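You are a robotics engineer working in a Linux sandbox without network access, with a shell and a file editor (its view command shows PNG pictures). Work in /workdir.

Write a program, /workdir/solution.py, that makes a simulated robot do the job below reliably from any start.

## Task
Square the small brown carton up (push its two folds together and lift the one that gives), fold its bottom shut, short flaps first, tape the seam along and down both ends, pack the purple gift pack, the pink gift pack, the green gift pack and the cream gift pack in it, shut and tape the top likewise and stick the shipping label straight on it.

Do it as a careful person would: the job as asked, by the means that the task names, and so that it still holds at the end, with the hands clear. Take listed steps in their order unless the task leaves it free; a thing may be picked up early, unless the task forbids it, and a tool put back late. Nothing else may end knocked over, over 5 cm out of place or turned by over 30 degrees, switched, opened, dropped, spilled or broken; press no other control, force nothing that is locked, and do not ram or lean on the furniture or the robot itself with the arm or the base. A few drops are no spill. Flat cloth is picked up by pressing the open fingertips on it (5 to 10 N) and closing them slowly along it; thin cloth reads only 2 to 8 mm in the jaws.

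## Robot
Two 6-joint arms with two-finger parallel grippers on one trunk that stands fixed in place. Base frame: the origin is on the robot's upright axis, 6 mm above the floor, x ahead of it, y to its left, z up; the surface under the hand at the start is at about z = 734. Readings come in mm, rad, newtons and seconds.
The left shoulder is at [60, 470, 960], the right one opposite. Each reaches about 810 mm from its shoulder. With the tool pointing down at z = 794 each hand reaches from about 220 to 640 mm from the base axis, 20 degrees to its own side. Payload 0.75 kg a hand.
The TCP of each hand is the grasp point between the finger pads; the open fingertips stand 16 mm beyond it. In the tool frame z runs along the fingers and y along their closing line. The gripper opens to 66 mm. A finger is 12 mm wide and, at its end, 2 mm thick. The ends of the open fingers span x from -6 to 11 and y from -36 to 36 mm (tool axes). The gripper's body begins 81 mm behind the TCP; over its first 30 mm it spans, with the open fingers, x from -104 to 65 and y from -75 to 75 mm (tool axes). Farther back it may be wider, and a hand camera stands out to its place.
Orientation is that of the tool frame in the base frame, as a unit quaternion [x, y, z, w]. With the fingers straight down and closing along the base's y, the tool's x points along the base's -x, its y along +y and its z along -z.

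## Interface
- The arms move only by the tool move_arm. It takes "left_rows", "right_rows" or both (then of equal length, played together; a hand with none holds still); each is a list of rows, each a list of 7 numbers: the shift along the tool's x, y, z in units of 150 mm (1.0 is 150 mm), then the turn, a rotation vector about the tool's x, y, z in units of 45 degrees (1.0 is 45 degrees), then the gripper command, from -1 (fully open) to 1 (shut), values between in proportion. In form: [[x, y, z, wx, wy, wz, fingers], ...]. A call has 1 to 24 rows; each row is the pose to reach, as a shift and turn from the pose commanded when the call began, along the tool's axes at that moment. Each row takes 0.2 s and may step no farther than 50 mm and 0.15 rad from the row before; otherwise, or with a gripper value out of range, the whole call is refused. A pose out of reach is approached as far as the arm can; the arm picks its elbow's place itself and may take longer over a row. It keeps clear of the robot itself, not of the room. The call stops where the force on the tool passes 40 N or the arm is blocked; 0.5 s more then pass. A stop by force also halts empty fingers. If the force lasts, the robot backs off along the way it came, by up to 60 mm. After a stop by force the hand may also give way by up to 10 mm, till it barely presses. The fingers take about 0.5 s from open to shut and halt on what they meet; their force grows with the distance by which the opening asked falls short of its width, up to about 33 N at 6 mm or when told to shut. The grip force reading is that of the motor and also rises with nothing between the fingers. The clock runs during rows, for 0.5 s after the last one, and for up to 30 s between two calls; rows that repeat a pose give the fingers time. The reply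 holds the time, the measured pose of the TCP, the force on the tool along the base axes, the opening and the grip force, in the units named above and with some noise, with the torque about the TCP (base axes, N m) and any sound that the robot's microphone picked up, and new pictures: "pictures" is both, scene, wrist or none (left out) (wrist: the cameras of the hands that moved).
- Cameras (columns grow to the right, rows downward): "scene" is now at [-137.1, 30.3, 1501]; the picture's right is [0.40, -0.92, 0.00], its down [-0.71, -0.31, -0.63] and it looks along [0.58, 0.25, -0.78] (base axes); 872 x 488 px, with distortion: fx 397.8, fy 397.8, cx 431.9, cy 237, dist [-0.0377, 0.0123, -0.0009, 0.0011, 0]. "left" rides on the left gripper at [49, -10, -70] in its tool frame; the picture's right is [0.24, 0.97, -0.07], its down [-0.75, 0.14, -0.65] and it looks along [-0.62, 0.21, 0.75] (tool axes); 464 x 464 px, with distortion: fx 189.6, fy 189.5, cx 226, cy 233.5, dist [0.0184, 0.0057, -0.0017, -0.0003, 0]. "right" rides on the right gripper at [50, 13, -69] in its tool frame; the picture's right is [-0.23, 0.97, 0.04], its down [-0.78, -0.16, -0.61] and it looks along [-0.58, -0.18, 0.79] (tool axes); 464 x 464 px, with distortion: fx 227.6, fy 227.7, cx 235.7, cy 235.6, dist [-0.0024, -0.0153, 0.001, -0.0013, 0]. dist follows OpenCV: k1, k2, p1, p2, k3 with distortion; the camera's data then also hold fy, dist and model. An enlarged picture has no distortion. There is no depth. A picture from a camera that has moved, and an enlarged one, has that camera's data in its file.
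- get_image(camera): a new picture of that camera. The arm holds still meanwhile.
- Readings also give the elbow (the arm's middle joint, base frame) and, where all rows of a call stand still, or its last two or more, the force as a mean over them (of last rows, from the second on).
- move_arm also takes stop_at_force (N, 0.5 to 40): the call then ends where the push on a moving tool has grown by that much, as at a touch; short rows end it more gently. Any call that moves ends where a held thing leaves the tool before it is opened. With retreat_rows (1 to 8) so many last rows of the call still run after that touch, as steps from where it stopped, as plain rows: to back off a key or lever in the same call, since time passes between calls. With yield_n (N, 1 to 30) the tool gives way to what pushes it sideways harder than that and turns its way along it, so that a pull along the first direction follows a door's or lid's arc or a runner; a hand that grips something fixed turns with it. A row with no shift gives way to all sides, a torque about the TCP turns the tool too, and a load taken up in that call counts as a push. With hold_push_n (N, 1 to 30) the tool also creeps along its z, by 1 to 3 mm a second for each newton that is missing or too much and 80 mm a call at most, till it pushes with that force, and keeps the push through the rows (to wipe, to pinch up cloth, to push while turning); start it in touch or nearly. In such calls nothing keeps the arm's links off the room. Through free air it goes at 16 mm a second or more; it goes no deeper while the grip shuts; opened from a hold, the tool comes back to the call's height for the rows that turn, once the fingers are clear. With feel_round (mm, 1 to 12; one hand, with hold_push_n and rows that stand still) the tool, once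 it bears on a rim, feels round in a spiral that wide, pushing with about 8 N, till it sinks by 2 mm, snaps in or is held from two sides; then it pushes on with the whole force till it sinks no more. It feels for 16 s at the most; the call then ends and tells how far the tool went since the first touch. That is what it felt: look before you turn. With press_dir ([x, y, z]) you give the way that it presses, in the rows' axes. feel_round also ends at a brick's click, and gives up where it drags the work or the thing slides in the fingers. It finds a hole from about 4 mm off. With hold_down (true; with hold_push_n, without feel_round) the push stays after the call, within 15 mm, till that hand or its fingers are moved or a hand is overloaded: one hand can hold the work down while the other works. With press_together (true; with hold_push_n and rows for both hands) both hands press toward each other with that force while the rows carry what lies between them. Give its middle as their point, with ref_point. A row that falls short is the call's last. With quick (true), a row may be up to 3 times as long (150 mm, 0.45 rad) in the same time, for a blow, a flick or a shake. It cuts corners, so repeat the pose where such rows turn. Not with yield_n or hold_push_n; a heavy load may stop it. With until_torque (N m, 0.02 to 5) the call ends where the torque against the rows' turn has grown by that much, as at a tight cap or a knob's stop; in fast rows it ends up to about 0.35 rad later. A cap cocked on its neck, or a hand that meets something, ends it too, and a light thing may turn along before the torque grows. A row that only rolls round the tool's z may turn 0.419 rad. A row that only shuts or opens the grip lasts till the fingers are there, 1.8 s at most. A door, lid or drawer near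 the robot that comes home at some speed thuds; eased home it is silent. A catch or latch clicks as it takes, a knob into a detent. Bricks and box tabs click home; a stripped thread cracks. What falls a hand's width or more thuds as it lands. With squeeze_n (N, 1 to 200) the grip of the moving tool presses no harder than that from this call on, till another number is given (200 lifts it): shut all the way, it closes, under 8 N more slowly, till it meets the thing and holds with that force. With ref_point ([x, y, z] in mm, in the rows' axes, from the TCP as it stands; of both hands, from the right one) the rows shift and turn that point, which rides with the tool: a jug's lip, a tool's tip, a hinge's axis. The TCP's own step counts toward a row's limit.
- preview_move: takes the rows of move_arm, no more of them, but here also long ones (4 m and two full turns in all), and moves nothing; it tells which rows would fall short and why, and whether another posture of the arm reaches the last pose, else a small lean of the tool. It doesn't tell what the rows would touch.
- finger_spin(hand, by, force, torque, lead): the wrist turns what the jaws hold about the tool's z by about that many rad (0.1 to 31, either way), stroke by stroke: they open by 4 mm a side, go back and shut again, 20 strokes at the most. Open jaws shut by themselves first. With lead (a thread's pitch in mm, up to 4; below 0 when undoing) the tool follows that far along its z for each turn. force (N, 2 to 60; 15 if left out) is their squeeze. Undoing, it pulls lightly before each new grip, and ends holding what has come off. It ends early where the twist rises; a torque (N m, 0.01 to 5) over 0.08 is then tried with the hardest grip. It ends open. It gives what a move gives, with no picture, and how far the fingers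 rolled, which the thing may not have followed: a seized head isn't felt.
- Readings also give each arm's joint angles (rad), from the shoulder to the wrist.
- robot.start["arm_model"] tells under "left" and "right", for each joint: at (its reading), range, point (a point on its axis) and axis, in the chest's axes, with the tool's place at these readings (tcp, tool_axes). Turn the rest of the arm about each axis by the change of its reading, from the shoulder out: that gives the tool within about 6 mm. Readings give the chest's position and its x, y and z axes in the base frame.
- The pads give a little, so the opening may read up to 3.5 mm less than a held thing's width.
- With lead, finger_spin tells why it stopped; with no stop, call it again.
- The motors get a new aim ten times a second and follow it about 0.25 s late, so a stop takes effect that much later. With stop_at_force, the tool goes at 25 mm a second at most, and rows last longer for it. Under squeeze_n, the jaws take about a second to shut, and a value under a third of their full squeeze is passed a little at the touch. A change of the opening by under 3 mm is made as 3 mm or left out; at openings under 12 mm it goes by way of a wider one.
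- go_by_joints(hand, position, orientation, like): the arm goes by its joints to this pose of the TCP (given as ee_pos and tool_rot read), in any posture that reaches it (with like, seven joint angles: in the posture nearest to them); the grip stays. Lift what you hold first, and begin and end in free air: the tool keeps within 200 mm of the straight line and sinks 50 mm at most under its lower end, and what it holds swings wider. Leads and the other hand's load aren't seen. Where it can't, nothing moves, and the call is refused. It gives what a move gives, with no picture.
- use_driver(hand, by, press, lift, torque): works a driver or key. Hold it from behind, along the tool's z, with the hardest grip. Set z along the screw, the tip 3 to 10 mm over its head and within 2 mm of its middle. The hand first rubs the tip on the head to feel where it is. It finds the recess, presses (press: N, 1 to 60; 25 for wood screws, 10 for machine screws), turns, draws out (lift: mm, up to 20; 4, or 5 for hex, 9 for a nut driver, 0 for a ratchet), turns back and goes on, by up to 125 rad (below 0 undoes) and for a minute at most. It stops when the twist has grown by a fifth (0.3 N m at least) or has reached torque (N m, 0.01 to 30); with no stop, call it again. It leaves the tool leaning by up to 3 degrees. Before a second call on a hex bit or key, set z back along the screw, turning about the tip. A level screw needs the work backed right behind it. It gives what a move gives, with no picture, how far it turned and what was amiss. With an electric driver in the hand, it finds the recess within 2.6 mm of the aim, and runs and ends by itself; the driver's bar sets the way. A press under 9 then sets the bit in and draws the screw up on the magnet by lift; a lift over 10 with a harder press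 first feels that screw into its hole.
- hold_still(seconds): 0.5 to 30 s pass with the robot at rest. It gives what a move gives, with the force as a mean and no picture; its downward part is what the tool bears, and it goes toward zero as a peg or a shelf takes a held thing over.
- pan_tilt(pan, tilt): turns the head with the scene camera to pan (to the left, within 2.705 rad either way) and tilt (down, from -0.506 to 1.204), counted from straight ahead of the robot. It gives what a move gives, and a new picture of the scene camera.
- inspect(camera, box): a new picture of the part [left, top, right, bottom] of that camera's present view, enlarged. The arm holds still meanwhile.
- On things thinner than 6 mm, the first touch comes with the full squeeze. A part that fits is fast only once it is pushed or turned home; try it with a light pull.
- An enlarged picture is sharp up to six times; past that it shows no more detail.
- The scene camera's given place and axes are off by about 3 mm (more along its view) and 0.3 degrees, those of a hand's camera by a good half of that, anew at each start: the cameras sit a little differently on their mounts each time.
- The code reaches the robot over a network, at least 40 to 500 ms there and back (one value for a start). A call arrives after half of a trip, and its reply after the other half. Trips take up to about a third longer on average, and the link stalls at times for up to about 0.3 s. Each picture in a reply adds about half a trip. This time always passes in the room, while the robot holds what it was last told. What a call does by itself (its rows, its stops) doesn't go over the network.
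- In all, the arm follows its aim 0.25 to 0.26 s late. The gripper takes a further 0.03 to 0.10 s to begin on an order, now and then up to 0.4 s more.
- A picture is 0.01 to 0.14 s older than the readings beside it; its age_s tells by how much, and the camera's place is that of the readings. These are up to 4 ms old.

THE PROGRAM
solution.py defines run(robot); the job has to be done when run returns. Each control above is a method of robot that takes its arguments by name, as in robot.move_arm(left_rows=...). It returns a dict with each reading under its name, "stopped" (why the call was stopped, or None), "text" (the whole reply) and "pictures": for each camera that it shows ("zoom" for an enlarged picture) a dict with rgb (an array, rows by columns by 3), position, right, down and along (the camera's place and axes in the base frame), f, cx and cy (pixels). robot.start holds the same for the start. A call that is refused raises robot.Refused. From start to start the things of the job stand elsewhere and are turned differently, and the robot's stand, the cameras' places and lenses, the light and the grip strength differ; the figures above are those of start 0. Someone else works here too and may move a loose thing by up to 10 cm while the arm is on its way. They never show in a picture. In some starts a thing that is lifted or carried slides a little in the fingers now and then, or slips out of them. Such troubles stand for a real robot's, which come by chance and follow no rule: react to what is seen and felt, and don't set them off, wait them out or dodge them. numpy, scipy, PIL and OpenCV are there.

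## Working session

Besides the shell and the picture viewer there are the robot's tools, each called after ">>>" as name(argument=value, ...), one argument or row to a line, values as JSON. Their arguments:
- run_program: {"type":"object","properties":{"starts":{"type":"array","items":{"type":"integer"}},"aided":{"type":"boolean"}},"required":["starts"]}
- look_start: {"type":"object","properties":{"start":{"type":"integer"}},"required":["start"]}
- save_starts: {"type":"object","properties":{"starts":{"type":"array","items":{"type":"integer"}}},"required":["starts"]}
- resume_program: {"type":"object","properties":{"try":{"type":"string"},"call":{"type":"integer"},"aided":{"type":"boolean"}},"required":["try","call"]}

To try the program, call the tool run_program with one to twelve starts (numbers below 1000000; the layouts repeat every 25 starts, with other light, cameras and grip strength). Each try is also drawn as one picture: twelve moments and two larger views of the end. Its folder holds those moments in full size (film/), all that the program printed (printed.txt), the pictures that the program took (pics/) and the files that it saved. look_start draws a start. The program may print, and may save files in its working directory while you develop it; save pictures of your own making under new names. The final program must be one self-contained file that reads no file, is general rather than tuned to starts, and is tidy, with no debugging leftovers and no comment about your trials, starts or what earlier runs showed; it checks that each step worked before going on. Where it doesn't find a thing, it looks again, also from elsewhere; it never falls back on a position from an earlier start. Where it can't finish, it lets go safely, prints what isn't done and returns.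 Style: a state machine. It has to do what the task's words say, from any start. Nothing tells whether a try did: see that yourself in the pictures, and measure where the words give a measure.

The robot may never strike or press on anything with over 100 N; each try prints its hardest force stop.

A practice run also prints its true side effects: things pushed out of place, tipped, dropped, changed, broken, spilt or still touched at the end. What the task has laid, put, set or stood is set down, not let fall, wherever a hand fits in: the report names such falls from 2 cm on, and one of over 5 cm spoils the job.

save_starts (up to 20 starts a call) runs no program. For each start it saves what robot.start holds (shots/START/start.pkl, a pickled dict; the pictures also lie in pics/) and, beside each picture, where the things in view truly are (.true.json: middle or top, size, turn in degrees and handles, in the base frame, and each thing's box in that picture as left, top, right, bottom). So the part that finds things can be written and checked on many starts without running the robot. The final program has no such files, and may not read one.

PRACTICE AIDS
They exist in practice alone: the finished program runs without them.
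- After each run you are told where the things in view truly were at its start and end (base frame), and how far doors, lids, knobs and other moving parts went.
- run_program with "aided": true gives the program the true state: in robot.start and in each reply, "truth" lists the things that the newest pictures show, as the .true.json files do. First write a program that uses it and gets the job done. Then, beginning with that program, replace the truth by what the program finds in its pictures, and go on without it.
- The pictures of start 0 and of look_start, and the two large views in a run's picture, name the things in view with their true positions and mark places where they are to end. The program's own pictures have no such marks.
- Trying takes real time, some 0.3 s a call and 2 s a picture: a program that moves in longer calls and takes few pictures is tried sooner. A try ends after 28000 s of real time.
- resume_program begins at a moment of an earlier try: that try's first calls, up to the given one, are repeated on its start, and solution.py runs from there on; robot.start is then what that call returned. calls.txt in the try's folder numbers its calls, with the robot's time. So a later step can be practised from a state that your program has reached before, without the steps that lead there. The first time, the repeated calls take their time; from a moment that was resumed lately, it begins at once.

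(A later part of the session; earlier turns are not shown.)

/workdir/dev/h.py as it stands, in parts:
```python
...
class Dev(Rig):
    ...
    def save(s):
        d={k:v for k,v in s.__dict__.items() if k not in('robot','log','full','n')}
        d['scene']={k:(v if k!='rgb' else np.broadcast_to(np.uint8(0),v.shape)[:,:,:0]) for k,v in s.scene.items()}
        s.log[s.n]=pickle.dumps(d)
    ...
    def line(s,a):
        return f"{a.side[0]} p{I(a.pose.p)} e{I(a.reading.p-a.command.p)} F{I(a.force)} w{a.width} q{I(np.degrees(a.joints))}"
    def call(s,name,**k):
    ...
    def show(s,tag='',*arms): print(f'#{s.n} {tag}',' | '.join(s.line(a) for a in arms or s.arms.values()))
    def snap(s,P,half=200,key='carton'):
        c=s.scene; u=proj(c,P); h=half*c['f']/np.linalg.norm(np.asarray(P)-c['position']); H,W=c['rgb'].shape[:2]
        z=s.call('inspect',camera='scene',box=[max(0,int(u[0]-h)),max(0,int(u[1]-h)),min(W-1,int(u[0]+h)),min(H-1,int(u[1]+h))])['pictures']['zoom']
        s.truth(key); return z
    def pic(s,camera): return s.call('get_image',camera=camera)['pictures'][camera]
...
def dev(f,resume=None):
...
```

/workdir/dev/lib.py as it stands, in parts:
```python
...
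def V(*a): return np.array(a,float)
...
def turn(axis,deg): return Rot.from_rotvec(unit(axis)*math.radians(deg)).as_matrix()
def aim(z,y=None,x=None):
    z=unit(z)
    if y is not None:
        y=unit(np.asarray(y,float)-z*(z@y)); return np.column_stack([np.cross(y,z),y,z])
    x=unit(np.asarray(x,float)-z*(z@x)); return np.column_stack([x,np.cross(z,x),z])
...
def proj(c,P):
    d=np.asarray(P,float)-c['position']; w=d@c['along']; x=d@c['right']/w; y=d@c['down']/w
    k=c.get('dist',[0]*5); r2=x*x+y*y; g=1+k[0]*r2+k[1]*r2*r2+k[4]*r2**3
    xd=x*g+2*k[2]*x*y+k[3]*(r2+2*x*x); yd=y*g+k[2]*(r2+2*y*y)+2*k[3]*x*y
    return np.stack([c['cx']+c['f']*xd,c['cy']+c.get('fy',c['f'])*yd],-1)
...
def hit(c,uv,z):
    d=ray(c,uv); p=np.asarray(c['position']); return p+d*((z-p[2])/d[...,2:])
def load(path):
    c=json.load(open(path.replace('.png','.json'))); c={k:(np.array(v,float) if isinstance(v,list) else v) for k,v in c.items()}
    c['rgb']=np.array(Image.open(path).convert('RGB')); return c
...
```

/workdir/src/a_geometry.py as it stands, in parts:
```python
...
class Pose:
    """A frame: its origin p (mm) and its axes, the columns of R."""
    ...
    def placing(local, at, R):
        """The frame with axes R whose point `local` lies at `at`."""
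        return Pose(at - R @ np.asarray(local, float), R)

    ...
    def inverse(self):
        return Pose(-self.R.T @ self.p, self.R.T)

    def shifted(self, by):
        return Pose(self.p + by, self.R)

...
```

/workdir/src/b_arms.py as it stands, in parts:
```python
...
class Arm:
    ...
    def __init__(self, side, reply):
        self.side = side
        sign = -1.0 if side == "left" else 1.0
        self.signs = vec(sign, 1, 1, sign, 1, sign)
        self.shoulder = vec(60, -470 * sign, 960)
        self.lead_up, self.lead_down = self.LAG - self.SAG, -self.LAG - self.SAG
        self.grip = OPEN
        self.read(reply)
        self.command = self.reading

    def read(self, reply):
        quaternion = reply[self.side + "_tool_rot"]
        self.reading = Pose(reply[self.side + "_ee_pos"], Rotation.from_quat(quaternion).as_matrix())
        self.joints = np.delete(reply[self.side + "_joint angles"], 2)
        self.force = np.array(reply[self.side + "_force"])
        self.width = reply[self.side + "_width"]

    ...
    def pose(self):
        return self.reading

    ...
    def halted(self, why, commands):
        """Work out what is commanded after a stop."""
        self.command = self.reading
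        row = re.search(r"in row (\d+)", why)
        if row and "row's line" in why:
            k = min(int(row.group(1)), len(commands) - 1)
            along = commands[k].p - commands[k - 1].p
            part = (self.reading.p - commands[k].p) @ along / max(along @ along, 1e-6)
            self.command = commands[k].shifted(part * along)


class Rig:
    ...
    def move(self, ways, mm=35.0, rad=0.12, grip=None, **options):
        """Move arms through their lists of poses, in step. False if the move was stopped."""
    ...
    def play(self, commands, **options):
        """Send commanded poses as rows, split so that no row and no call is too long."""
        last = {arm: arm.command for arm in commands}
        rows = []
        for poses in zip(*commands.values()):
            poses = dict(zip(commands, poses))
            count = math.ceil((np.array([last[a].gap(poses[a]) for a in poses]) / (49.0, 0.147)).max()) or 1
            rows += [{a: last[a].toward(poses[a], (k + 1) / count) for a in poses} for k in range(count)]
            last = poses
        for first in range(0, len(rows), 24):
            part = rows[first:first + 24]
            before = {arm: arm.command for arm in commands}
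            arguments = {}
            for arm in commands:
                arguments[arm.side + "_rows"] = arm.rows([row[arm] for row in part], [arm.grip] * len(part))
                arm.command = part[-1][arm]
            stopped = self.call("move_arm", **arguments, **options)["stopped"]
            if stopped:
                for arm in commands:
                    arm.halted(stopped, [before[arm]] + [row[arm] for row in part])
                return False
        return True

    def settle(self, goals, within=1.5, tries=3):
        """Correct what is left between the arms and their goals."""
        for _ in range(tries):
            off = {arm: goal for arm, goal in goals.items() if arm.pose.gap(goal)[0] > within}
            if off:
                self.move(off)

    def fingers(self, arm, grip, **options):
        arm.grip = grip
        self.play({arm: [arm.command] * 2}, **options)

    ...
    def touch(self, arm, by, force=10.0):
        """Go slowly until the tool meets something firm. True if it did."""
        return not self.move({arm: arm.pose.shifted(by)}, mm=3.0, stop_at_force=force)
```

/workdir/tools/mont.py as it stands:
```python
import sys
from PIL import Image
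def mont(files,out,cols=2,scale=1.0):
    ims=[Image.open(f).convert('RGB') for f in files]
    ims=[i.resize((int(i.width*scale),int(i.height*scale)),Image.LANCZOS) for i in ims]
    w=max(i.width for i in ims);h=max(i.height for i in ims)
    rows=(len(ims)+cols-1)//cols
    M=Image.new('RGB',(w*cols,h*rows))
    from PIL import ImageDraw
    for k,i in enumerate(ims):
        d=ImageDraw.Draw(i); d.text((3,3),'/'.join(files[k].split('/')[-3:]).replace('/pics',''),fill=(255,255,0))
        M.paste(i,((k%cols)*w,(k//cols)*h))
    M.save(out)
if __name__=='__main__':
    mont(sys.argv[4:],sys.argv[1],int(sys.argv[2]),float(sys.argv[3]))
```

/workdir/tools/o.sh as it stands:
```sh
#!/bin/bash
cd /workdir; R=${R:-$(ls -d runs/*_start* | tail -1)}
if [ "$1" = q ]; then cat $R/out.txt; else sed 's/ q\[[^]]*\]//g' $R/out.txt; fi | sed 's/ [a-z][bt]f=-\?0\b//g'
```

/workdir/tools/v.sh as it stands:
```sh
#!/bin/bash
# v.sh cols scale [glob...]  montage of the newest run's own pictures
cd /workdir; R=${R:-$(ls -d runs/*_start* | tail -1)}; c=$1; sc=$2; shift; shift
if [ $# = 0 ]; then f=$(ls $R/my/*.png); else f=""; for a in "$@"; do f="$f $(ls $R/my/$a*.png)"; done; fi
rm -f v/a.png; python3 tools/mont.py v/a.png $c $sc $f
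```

>>> run_program(
  starts=[1],
  aided=true,
)

```text
start 1: the program ran to its end; ended at 44 s after 26 calls; force stops 0; side effects: none; picture: runs/012_start1/film.png
truly, at the start (base frame, mm): small brown carton middle [378.0, 60.0, 737.0], turned -99.0 degrees; purple gift pack middle [364.0, 347.0, 752.0], turned -127.0 degrees; small brown carton inside top [334.0, 67.0, 824.0], turned -99.0 degrees; pink gift pack middle [479.0, 327.0, 752.0], turned -82.0 degrees; green gift pack middle [597.0, 325.0, 752.0], turned -115.0 degrees; cream gift pack middle [710.0, 328.0, 752.0], turned -96.0 degrees; shipping label middle [672.0, -265.0, 811.0], turned -93.0 degrees; small brown carton back wall middle [352.0, -108.0, 747.0], turned to 178.0 degrees (shut 90.0, open 0.0); small brown carton back bottom flap middle [260.0, -94.0, 747.0], turned to 0.0 degrees (shut 90.0, open 0.0); small brown carton back top flap middle [445.0, -122.0, 747.0], turned to 0.0 degrees (shut 90.0, open 0.0); small brown carton left wall middle [383.0, 95.0, 744.0], turned to 2.0 degrees (shut 90.0, open 0.0); small brown carton front bottom flap middle [285.0, 74.0, 737.0], turned to 0.0 degrees (shut 90.0, open 0.0); small brown carton front top flap middle [471.0, 46.0, 737.0], turned to 0.0 degrees (shut 90.0, open 0.0); small brown carton left bottom flap middle [294.0, 108.0, 744.0], turned to 0.0 degrees (shut 90.0, open 0.0); small brown carton left top flap middle [472.0, 81.0, 744.0], turned to 0.0 degrees (shut 90.0, open 0.0); red tape gun middle [443.0, -438.0, 765.0], turned 4.0 degrees
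truly, at the end (base frame, mm): small brown carton middle [396.0, 130.0, 737.0], turned -99.0 degrees; purple gift pack middle [364.0, 348.0, 752.0], turned -126.0 degrees; small brown carton inside top [352.0, 137.0, 824.0], turned -99.0 degrees; pink gift pack middle [479.0, 327.0, 752.0], turned -82.0 degrees; green gift pack middle [597.0, 325.0, 752.0], turned -115.0 degrees; cream gift pack middle [710.0, 328.0, 752.0], turned -96.0 degrees; shipping label middle [672.0, -265.0, 811.0], turned -93.0 degrees; small brown carton back wall middle [373.0, -16.0, 825.0], turned to 150.6 degrees (shut 90.0, open 0.0); small brown carton right wall middle [366.0, -63.0, 779.0], turned to 29.4 degrees (shut 90.0, open 0.0); small brown carton back top flap middle [466.0, -30.0, 824.0], turned to 0.1 degrees (shut 90.0, open 0.0); small brown carton back bottom flap middle [280.0, -2.0, 824.0], turned to 0.1 degrees (shut 90.0, open 0.0); small brown carton right top flap middle [455.0, -76.0, 779.0], turned to -0.0 degrees (shut 90.0, open 0.0); small brown carton right bottom flap middle [277.0, -49.0, 779.0], turned to -0.0 degrees (shut 90.0, open 0.0); small brown carton left wall middle [403.0, 176.0, 783.0], turned to 29.4 degrees (shut 90.0, open 0.0); small brown carton left bottom flap middle [314.0, 190.0, 783.0], turned to 0.0 degrees (shut 90.0, open 0.0); small brown carton left top flap middle [492.0, 163.0, 783.0], turned to 0.0 degrees (shut 90.0, open 0.0)
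truly, parts that move: small brown carton back wall turns from 90 (shut) to 0 (open) degrees: 178 at the start, 88.9 to 178 on the way, 150.6 at the end; small brown carton back bottom flap turns from 90 (shut) to 0 (open) degrees: 0 at the start, 0 to 0.1 on the way, 0.1 at the end; small brown carton back top flap turns from 90 (shut) to 0 (open) degrees: 0 at the start, 0 to 0.1 on the way, 0.1 at the end; small brown carton left wall turns from 90 (shut) to 0 (open) degrees: 2 at the start, 2 to 91.1 on the way, 29.4 at the end; small brown carton front bottom flap turns from 90 (shut) to 0 (open) degrees: 0 at the start, 0 to 0 on the way, -0 at the end; small brown carton front top flap turns from 90 (shut) to 0 (open) degrees: 0 at the start, 0 to 0 on the way, 0 at the end; small brown carton left bottom flap turns from 90 (shut) to 0 (open) degrees: 0 at the start, 0 to 0 on the way, 0 at the end; small brown carton left top flap turns from 90 (shut) to 0 (open) degrees: 0 at the start, 0 to 0 on the way, 0 at the end
```

```bash
cd /workdir; tools/o.sh; tools/v.sh 4 0.4 '*zoom'
```

```text
731.3157926915768 737.1101130808404
#5 push l p[402,197,750] e[2,9,4] F[-4,8,4] w65.9 | r p[345,-194,768] e[7,3,8] F[-5,-8,4] w65.9
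#10  l p[405,193,749] e[7,19,2] F[-7,21,10] w65.9 | r p[342,-195,772] e[2,-12,-5] F[-6,-24,0] w66.2
#11 TRUTH [ [378,61,738] yaw -99.0 tilt 0] bw=177 lw=3
#12  l p[405,193,749] e[4,6,2] F[4,5,8] w65.9 | r p[344,-176,843] e[3,-4,-10] F[0,-8,-4] w65.9
#13 TRUTH [ [378,60,738] yaw -99.0 tilt 0] bw=152 lw=28
#14  l p[412,201,760] e[11,-1,15] F[0,0,18] w65.9 | r p[370,-34,937] e[8,3,19] F[-5,-8,7] w65.9
#15 TRUTH [ [387,69,746] yaw -100.0 tilt 4] bw=91 lw=89 rw=89
#16 hold l p[412,201,760] e[11,-1,15] F[1,-1,6] w65.9 | r p[371,-29,938] e[9,9,1] F[-1,-2,5] w65.9
#17 TRUTH [ [387,68,747] yaw -100.0 tilt 4] bw=89 lw=91 rw=91
#19 Ltop l p[392,95,929] e[8,0,22] F[2,-1,2] w65.9 | r p[371,-29,938] e[9,8,1] F[0,-1,0] w65.9
#20 TRUTH [ [396,130,737] yaw -99.0 tilt 0] bw=151 lw=29 rw=29
#22 TRUTH [ [396,130,737] yaw -99.0 tilt 0] bw=151 lw=29 rw=29
#23 150 l p[438,382,945] e[2,-2,24] F[0,1,1] w65.9 | r p[360,-125,966] e[6,5,-11] F[5,6,1] w65.9
#24 TRUTH [ [396,130,737] yaw -99.0 tilt 0] bw=151 lw=29 rw=29
#26 TRUTH [ [396,130,737] yaw -99.0 tilt 0] bw=151 lw=29 rw=29
```

View /workdir/v/a.png

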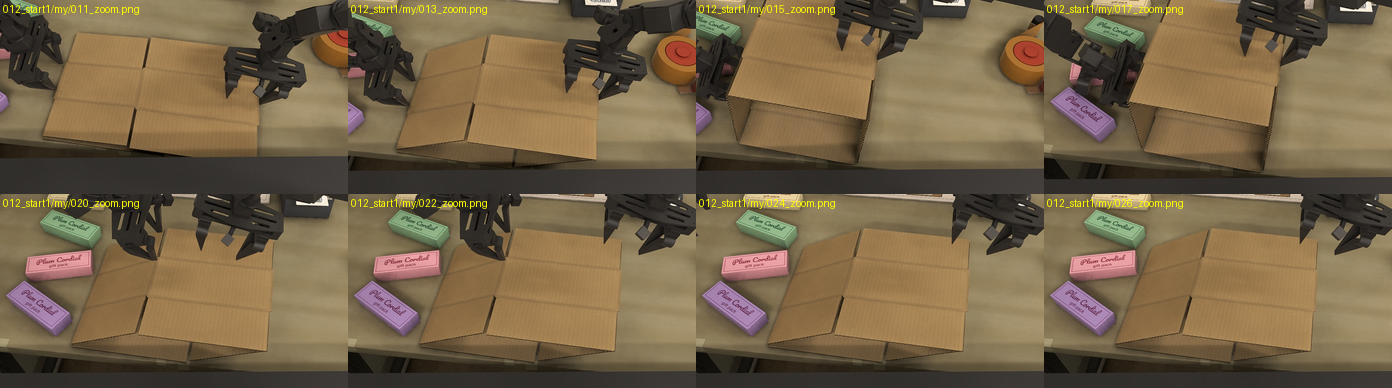

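```bash
cd /workdir
cat > dev/an3.py <<'E'
from lib import *
c=load('/workdir/runs/002_start0/pics/009_zoom.png')
o=V(396,-294,0); a=turn(Z,60)@X; b=np.cross(Z,a)
def ortho(z):
    g=np.mgrid[100:-100:-.33,-180:180:.33]; P=o+g[1][...,None]*a+g[0][...,None]*b+Z*z
    uv=proj(c,P).astype(np.float32); im=cv2.remap(c['rgb'],uv[...,0],uv[...,1],1); im=np.clip(im*1.7,0,255).astype(np.uint8)
    for x in range(-160,180,20): cv2.line(im,(int((x+180)/.33),0),(int((x+180)/.33),10),(255,255,255)); cv2.putText(im,str(x),(int((x+180)/.33)-10,22),0,.35,(255,255,255))
    for y in range(-80,100,20): cv2.line(im,(0,int((100-y)/.33)),(10,int((100-y)/.33)),(255,255,255)); cv2.putText(im,str(y),(12,int((100-y)/.33)+4),0,.35,(255,255,255))
    return im
Image.fromarray(ortho(789)).save('/workdir/v/a.png')
s=load('/workdir/runs/002_start0/pics/003_scene.png')
r=s['rgb'][:,432].astype(int).sum(1); k=np.argmax(-np.diff(r)[300:])+300; print(k,[hit(s,[432,k],z) for z in (800,833)])
E
cd dev; python3 an3.py
```

```text
337 [array([231. ,   0.1, 800. ]), array([214.1,   0.1, 833. ])]
```

View /workdir/v/a.png

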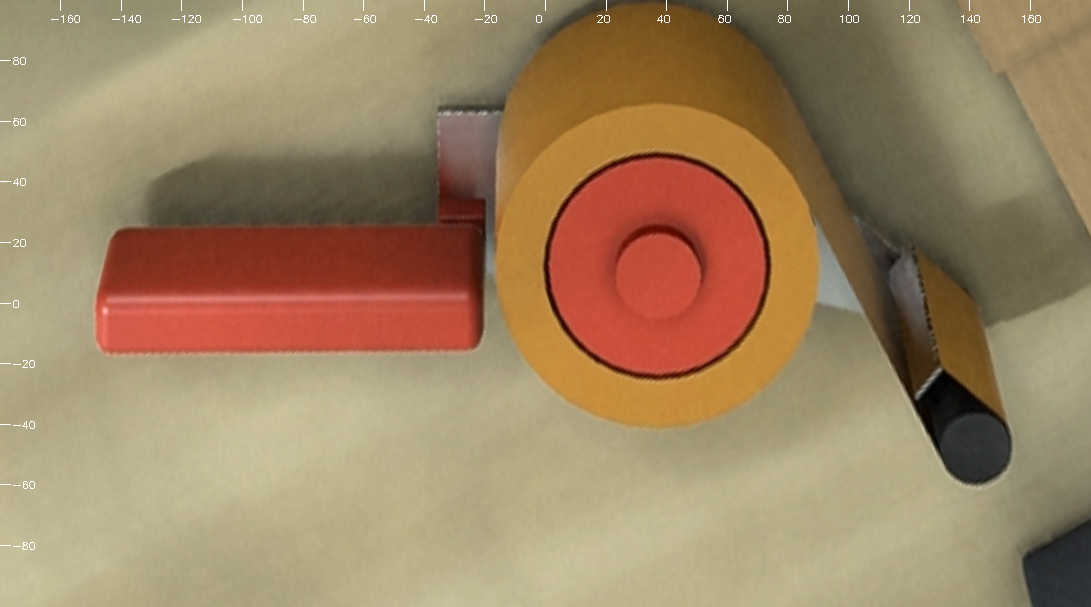

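```bash
cd /workdir
cat > solution.py <<'E'
import sys; sys.path.insert(0,'/workdir/dev')
from h import *
def f(s):
    L,R=s.left,s.right
    s.call('pan_tilt',pan=-0.2,tilt=0.9)
    G=Pose((443,-438,765),turn(Z,3.5))
    H=Pose((-55,-18,-8),aim(-Z,y=Y))
    g=G@H
    s.move({R:[g.shifted(Z*200),g.shifted(Z*60)],L:[Pose((383,110,850),aim(-Z-.3*Y,x=-Y)),Pose((383,110,775),aim(-Z-.3*Y,x=-Y))]}); s.settle({R:g.shifted(Z*60)}); s.pic('right')
    s.touch(L,-Z*30); s.play({L:[L.command.shifted(-Z*12)]})
    s.move({R:g},mm=15); s.show(); s.fingers(R,SHUT); s.show(); s.snap(G.p,150,'gun')
    s.move({R:g.shifted(Z*150)},mm=15); s.show('',R); s.snap(G.p+Z*150,150,'gun')
    def use(p,al):
        a=X*cos(al)-Z*sin(al); return Pose.placing((142,-49,0),p,aim(-Y,x=a))@H
    p=vec(450,-110,748+12)
    s.move({R:[g.shifted(Z*250),use(p+Z*100,50)]}); s.show('',R); s.snap(p+Z*170,170,'gun')
    print((R.pose@H.inverse()).p)
    s.move({R:use(p+Z*35,50)}); s.touch(R,-Z*50); s.show('touch',R); print((R.pose@H.inverse())@(142,-49,0),(R.pose@H.inverse()).p); s.snap(p+Z*50,170,'gun')
    s.move({R:R.pose.shifted(-X*90)},mm=8); s.show('pull',R); print((R.pose@H.inverse()).p); s.snap(p+Z*50,170,'gun|carton|tape')
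run=dev(f)
E
```

```text
(no output)
```

>>> run_program(
  starts=[1],
  aided=true,
)

```text
start 1: the program ran to its end; ended at 33 s after 20 calls; force stops 0; side effects: order carton left is still touched; order gun is still touched; picture: runs/013_start1/film.png
truly, at the start (base frame, mm): small brown carton middle [378.0, 60.0, 737.0], turned -99.0 degrees; purple gift pack middle [364.0, 347.0, 752.0], turned -127.0 degrees; small brown carton inside top [334.0, 67.0, 824.0], turned -99.0 degrees; pink gift pack middle [479.0, 327.0, 752.0], turned -82.0 degrees; green gift pack middle [597.0, 325.0, 752.0], turned -115.0 degrees; cream gift pack middle [710.0, 328.0, 752.0], turned -96.0 degrees; shipping label middle [672.0, -265.0, 811.0], turned -93.0 degrees; small brown carton back wall middle [352.0, -108.0, 747.0], turned to 178.0 degrees (shut 90.0, open 0.0); small brown carton back bottom flap middle [260.0, -94.0, 747.0], turned to 0.0 degrees (shut 90.0, open 0.0); small brown carton back top flap middle [445.0, -122.0, 747.0], turned to 0.0 degrees (shut 90.0, open 0.0); small brown carton left wall middle [383.0, 95.0, 744.0], turned to 2.0 degrees (shut 90.0, open 0.0); small brown carton front bottom flap middle [285.0, 74.0, 737.0], turned to 0.0 degrees (shut 90.0, open 0.0); small brown carton front top flap middle [471.0, 46.0, 737.0], turned to 0.0 degrees (shut 90.0, open 0.0); small brown carton left bottom flap middle [294.0, 108.0, 744.0], turned to 0.0 degrees (shut 90.0, open 0.0); small brown carton left top flap middle [472.0, 81.0, 744.0], turned to 0.0 degrees (shut 90.0, open 0.0); red tape gun middle [443.0, -438.0, 765.0], turned 4.0 degrees
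truly, at the end (base frame, mm): small brown carton middle [381.0, 55.0, 737.0], turned -99.0 degrees; purple gift pack middle [364.0, 347.0, 752.0], turned -127.0 degrees; small brown carton inside top [337.0, 62.0, 824.0], turned -99.0 degrees; pink gift pack middle [479.0, 327.0, 752.0], turned -82.0 degrees; green gift pack middle [597.0, 325.0, 752.0], turned -115.0 degrees; cream gift pack middle [710.0, 328.0, 752.0], turned -96.0 degrees; shipping label middle [672.0, -265.0, 811.0], turned -93.0 degrees; small brown carton left wall middle [386.0, 90.0, 744.0], turned to 2.0 degrees (shut 90.0, open 0.0); small brown carton left bottom flap middle [297.0, 104.0, 744.0], turned to 0.0 degrees (shut 90.0, open 0.0); red tape gun middle [304.0, -73.0, 893.0], turned 48.0 degrees; small brown carton left top flap middle [475.0, 76.0, 744.0], turned to 0.0 degrees (shut 90.0, open 0.0); small brown carton front bottom flap middle [288.0, 70.0, 737.0], turned to 0.0 degrees (shut 90.0, open 0.0); small brown carton front top flap middle [473.0, 40.0, 737.0], turned to 0.0 degrees (shut 90.0, open 0.0); small brown carton back bottom flap middle [262.0, -98.0, 747.0], turned to 0.0 degrees (shut 90.0, open 0.0); small brown carton back wall middle [354.0, -113.0, 747.0], turned to 178.0 degrees (shut 90.0, open 0.0); small brown carton back top flap middle [447.0, -127.0, 747.0], turned to 0.4 degrees (shut 90.0, open 0.0)
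truly, parts that move: small brown carton back wall turns from 90 (shut) to 0 (open) degrees: 178 at the start, 178 to 178 on the way, 178 at the end; small brown carton back bottom flap turns from 90 (shut) to 0 (open) degrees: 0 at the start, 0 to 0 on the way, 0 at the end; small brown carton back top flap turns from 90 (shut) to 0 (open) degrees: 0 at the start, 0 to 0.4 on the way, 0.4 at the end; small brown carton left wall turns from 90 (shut) to 0 (open) degrees: 2 at the start, 2 to 2 on the way, 2 at the end; small brown carton front bottom flap turns from 90 (shut) to 0 (open) degrees: 0 at the start, 0 to 0 on the way, 0 at the end; small brown carton front top flap turns from 90 (shut) to 0 (open) degrees: 0 at the start, 0 to 0 on the way, 0 at the end; small brown carton left bottom flap turns from 90 (shut) to 0 (open) degrees: 0 at the start, 0 to 0 on the way, 0 at the end; small brown carton left top flap turns from 90 (shut) to 0 (open) degrees: 0 at the start, 0 to 0 on the way, 0 at the end
```

```bash
cd /workdir; tools/o.sh q; tools/v.sh 3 0.6 '*right' '*zoom'
```

```text
#9  l p[384,111,757] e[6,-1,12] F[0,2,9] w65.9 q[43,38,98,21,35,115] | r p[381,-456,751] e[-4,6,-1] F[-6,-3,24] w65.9 q[2,24,126,1,32,-2]
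#10  l p[385,111,757] e[6,-1,12] F[-1,1,9] w65.9 q[43,38,98,21,35,115] | r p[381,-447,751] e[-4,15,-1] F[-7,7,24] w19.6 q[3,24,126,2,32,-2]
#11 TRUTH [red tape gun [441,-423,765] yaw 7.0 tilt 0]
#12  r p[383,-466,894] e[-10,5,-24] F[0,0,-9] w19.2 q[1,4,119,0,60,-2]
#13 TRUTH [red tape gun [443,-444,869] yaw 4.0 tilt 35]
#14  r p[347,-103,1020] e[0,-2,-3] F[2,0,-1] w19.2 q[30,13,123,112,70,2]
#15 TRUTH [red tape gun [393,-79,978] yaw 46.0 tilt 110]
[ 394.5 -111.5  987.2]
#17 touch r p[346,-98,931] e[0,1,0] F[1,1,1] w19.2 q[31,29,124,119,78,-15]
[ 442.7 -100.9  755.9] [ 394.2 -105.2  898. ]
#18 TRUTH [red tape gun [393,-72,893] yaw 48.0 tilt 112]
#19 pull r p[257,-98,928] e[2,0,-12] F[4,3,-8] w19.2 q[41,25,140,131,82,-26]
[ 304.3 -104.9  895.5]
#20 TRUTH [ [381,55,737] yaw -99.0 tilt 0] [red tape gun [304,-73,893] yaw 48.0 tilt 113] bw=178 lw=2
```

View /workdir/v/a.png

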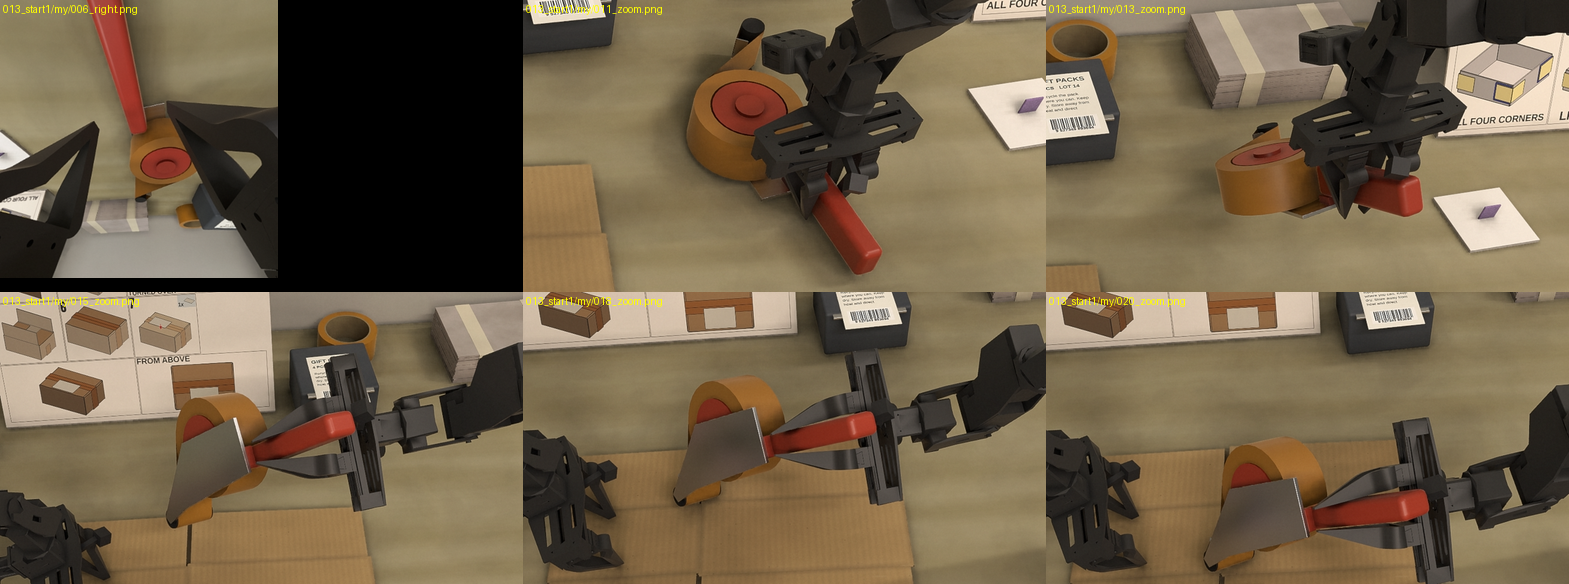

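```bash
cd /workdir; python3 - <<'E'
s=open('src/b_arms.py').read()
s=s.replace('''            if stopped:
                for arm in commands:
''','''            if stopped:
                for arm in self.arms.values():
                    arm.command = arm.reading
                for arm in commands:
''').replace('''        self.command = self.reading
        row = re''','''        row = re''')
open('src/b_arms.py','w').write(s)
E
cat > solution.py <<'E'
import sys; sys.path.insert(0,'/workdir/dev')
from h import *
def f(s):
    L,R=s.left,s.right
    s.call('pan_tilt',pan=-0.2,tilt=0.9)
    for be,a,c,flip in ((15,-33,-20,1),(20,-30,-8,1),(30,-30,-20,1),(20,-30,2,1)):
        t=s.T['red tape gun']; G=Pose(t['centre'],turn(Z,t['yaw']))
        H=Pose.placing((0,0,16),vec(a,-20,c),aim(-Z*cos(be)+X*sin(be),y=Y*flip))
        g=G@H
        s.move({R:[g.shifted(Z*100),g.shifted(Z*50),g]},mm=20); s.fingers(R,SHUT); s.show(str((be,a,c)),R); print(g.p)
        s.move({R:g.shifted(Z*130)},mm=15); s.call('hold_still',seconds=5); s.show('',R); print(s.call('hold_still',seconds=.5)['right_wrist_torque']);s.snap(G.p+Z*100,130,'gun')
        s.move({R:g},mm=15); s.fingers(R,OPEN); s.move({R:g.shifted(Z*100)}); s.snap(G.p,150,'gun')
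run=dev(f)
E
```

```text
(no output)
```

>>> run_program(
  starts=[1],
  aided=true,
)

```text
start 1: the program ran to its end; ended at 89 s after 42 calls; force stops 1, the hardest at 50 N; side effects: none; picture: runs/014_start1/film.png
truly, at the start (base frame, mm): small brown carton middle [378.0, 60.0, 737.0], turned -99.0 degrees; purple gift pack middle [364.0, 347.0, 752.0], turned -127.0 degrees; small brown carton inside top [334.0, 67.0, 824.0], turned -99.0 degrees; pink gift pack middle [479.0, 327.0, 752.0], turned -82.0 degrees; green gift pack middle [597.0, 325.0, 752.0], turned -115.0 degrees; cream gift pack middle [710.0, 328.0, 752.0], turned -96.0 degrees; shipping label middle [672.0, -265.0, 811.0], turned -93.0 degrees; small brown carton back wall middle [352.0, -108.0, 747.0], turned to 178.0 degrees (shut 90.0, open 0.0); small brown carton back bottom flap middle [260.0, -94.0, 747.0], turned to 0.0 degrees (shut 90.0, open 0.0); small brown carton back top flap middle [445.0, -122.0, 747.0], turned to 0.0 degrees (shut 90.0, open 0.0); small brown carton left wall middle [383.0, 95.0, 744.0], turned to 2.0 degrees (shut 90.0, open 0.0); small brown carton front bottom flap middle [285.0, 74.0, 737.0], turned to 0.0 degrees (shut 90.0, open 0.0); small brown carton front top flap middle [471.0, 46.0, 737.0], turned to 0.0 degrees (shut 90.0, open 0.0); small brown carton left bottom flap middle [294.0, 108.0, 744.0], turned to 0.0 degrees (shut 90.0, open 0.0); small brown carton left top flap middle [472.0, 81.0, 744.0], turned to 0.0 degrees (shut 90.0, open 0.0); red tape gun middle [443.0, -438.0, 765.0], turned 4.0 degrees
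truly, at the end (base frame, mm): small brown carton middle [378.0, 60.0, 737.0], turned -99.0 degrees; purple gift pack middle [364.0, 347.0, 752.0], turned -127.0 degrees; small brown carton inside top [334.0, 67.0, 824.0], turned -99.0 degrees; pink gift pack middle [479.0, 327.0, 752.0], turned -82.0 degrees; green gift pack middle [597.0, 325.0, 752.0], turned -115.0 degrees; cream gift pack middle [710.0, 328.0, 752.0], turned -96.0 degrees; shipping label middle [672.0, -265.0, 811.0], turned -93.0 degrees; red tape gun middle [449.0, -546.0, 765.0], turned 67.0 degrees; white liner pad middle [453.0, -720.0, 748.0], turned -91.0 degrees; grey tray blank fourth wall middle [387.0, -858.0, 743.0], turned to 24.5 degrees (shut 90.0, open 0.0); bundle of greyboard middle [771.0, -585.0, 763.0], turned -94.0 degrees; small brown carton left wall middle [383.0, 95.0, 744.0], turned to 2.0 degrees (shut 90.0, open 0.0); small brown carton left bottom flap middle [294.0, 108.0, 744.0], turned to 0.0 degrees (shut 90.0, open 0.0); grey tray blank third wall middle [444.0, -930.0, 743.0], turned to 24.5 degrees (shut 90.0, open 0.0); grey tray blank middle [379.0, -922.0, 736.0], turned -97.0 degrees; small brown carton left top flap middle [472.0, 81.0, 744.0], turned to 0.0 degrees (shut 90.0, open 0.0)
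truly, parts that move: small brown carton back wall turns from 90 (shut) to 0 (open) degrees: 178 at the start, 178 to 178 on the way, 178 at the end; small brown carton back bottom flap turns from 90 (shut) to 0 (open) degrees: 0 at the start, 0 to 0 on the way, 0 at the end; small brown carton back top flap turns from 90 (shut) to 0 (open) degrees: 0 at the start, 0 to 0 on the way, 0 at the end; small brown carton left wall turns from 90 (shut) to 0 (open) degrees: 2 at the start, 2 to 2 on the way, 2 at the end; small brown carton front bottom flap turns from 90 (shut) to 0 (open) degrees: 0 at the start, 0 to 0 on the way, 0 at the end; small brown carton front top flap turns from 90 (shut) to 0 (open) degrees: 0 at the start, 0 to 0 on the way, 0 at the end; small brown carton left bottom flap turns from 90 (shut) to 0 (open) degrees: 0 at the start, 0 to 0 on the way, 0 at the end; small brown carton left top flap turns from 90 (shut) to 0 (open) degrees: 0 at the start, 0 to 0 on the way, 0 at the end
```

```bash
cd /workdir; tools/o.sh
```

```text
#4 (15, -33, -20) r p[405,-457,759] e[2,5,4] F[0,0,4] w22.6
[ 407.3 -460.5  760.5]
#5   !! ['stopped in row 9 (right hand): the held thing left the tool; the commanded pose is now the measured one']
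#6  r p[408,-462,892] e[0,0,0] F[0,0,0] w0.0
[0.03, 0.06, 0.01]
#8 TRUTH [red tape gun [421,-520,765] yaw 39.0 tilt 0]
#9   !! ['stopped in row 9 (right hand): the force on the tool passed its limit at 50 N (the readings are from after the stop); the commanded pose is now the measured one']
#12 TRUTH [red tape gun [459,-549,765] yaw 49.0 tilt 0]
#14 (20, -30, -8) r p[447,-588,768] e[0,1,2] F[0,0,3] w21.8
[ 450.8 -588.9  772. ]
#16  r p[446,-586,895] e[-8,3,-20] F[0,0,-9] w21.8
[-0.28, -0.11, -0.06]
#18 TRUTH [red tape gun [450,-546,889] yaw 53.0 tilt 3]
#22 TRUTH [red tape gun [452,-544,765] yaw 53.0 tilt 0]
#24 (30, -30, -20) r p[444,-588,758] e[-1,1,3] F[-4,0,12] w22.6
[ 445.1 -586.4  758.9]
#26  r p[440,-587,882] e[-8,0,-19] F[1,-1,-9] w21.8
[-0.35, -0.05, -0.09]
#28 TRUTH [red tape gun [445,-540,884] yaw 57.0 tilt 5]
#32 TRUTH [red tape gun [457,-544,765] yaw 64.0 tilt 0]
#34 (20, -30, 2) r p[457,-581,778] e[0,0,3] F[1,-2,6] w22.9
[ 459.4 -584.6  782. ]
#36  r p[457,-584,903] e[-5,3,-22] F[1,1,-8] w21.8
[-0.32, -0.14, -0.05]
#38 TRUTH [red tape gun [449,-548,884] yaw 68.0 tilt 10]
#42 TRUTH [red tape gun [449,-546,765] yaw 67.0 tilt 0]
```

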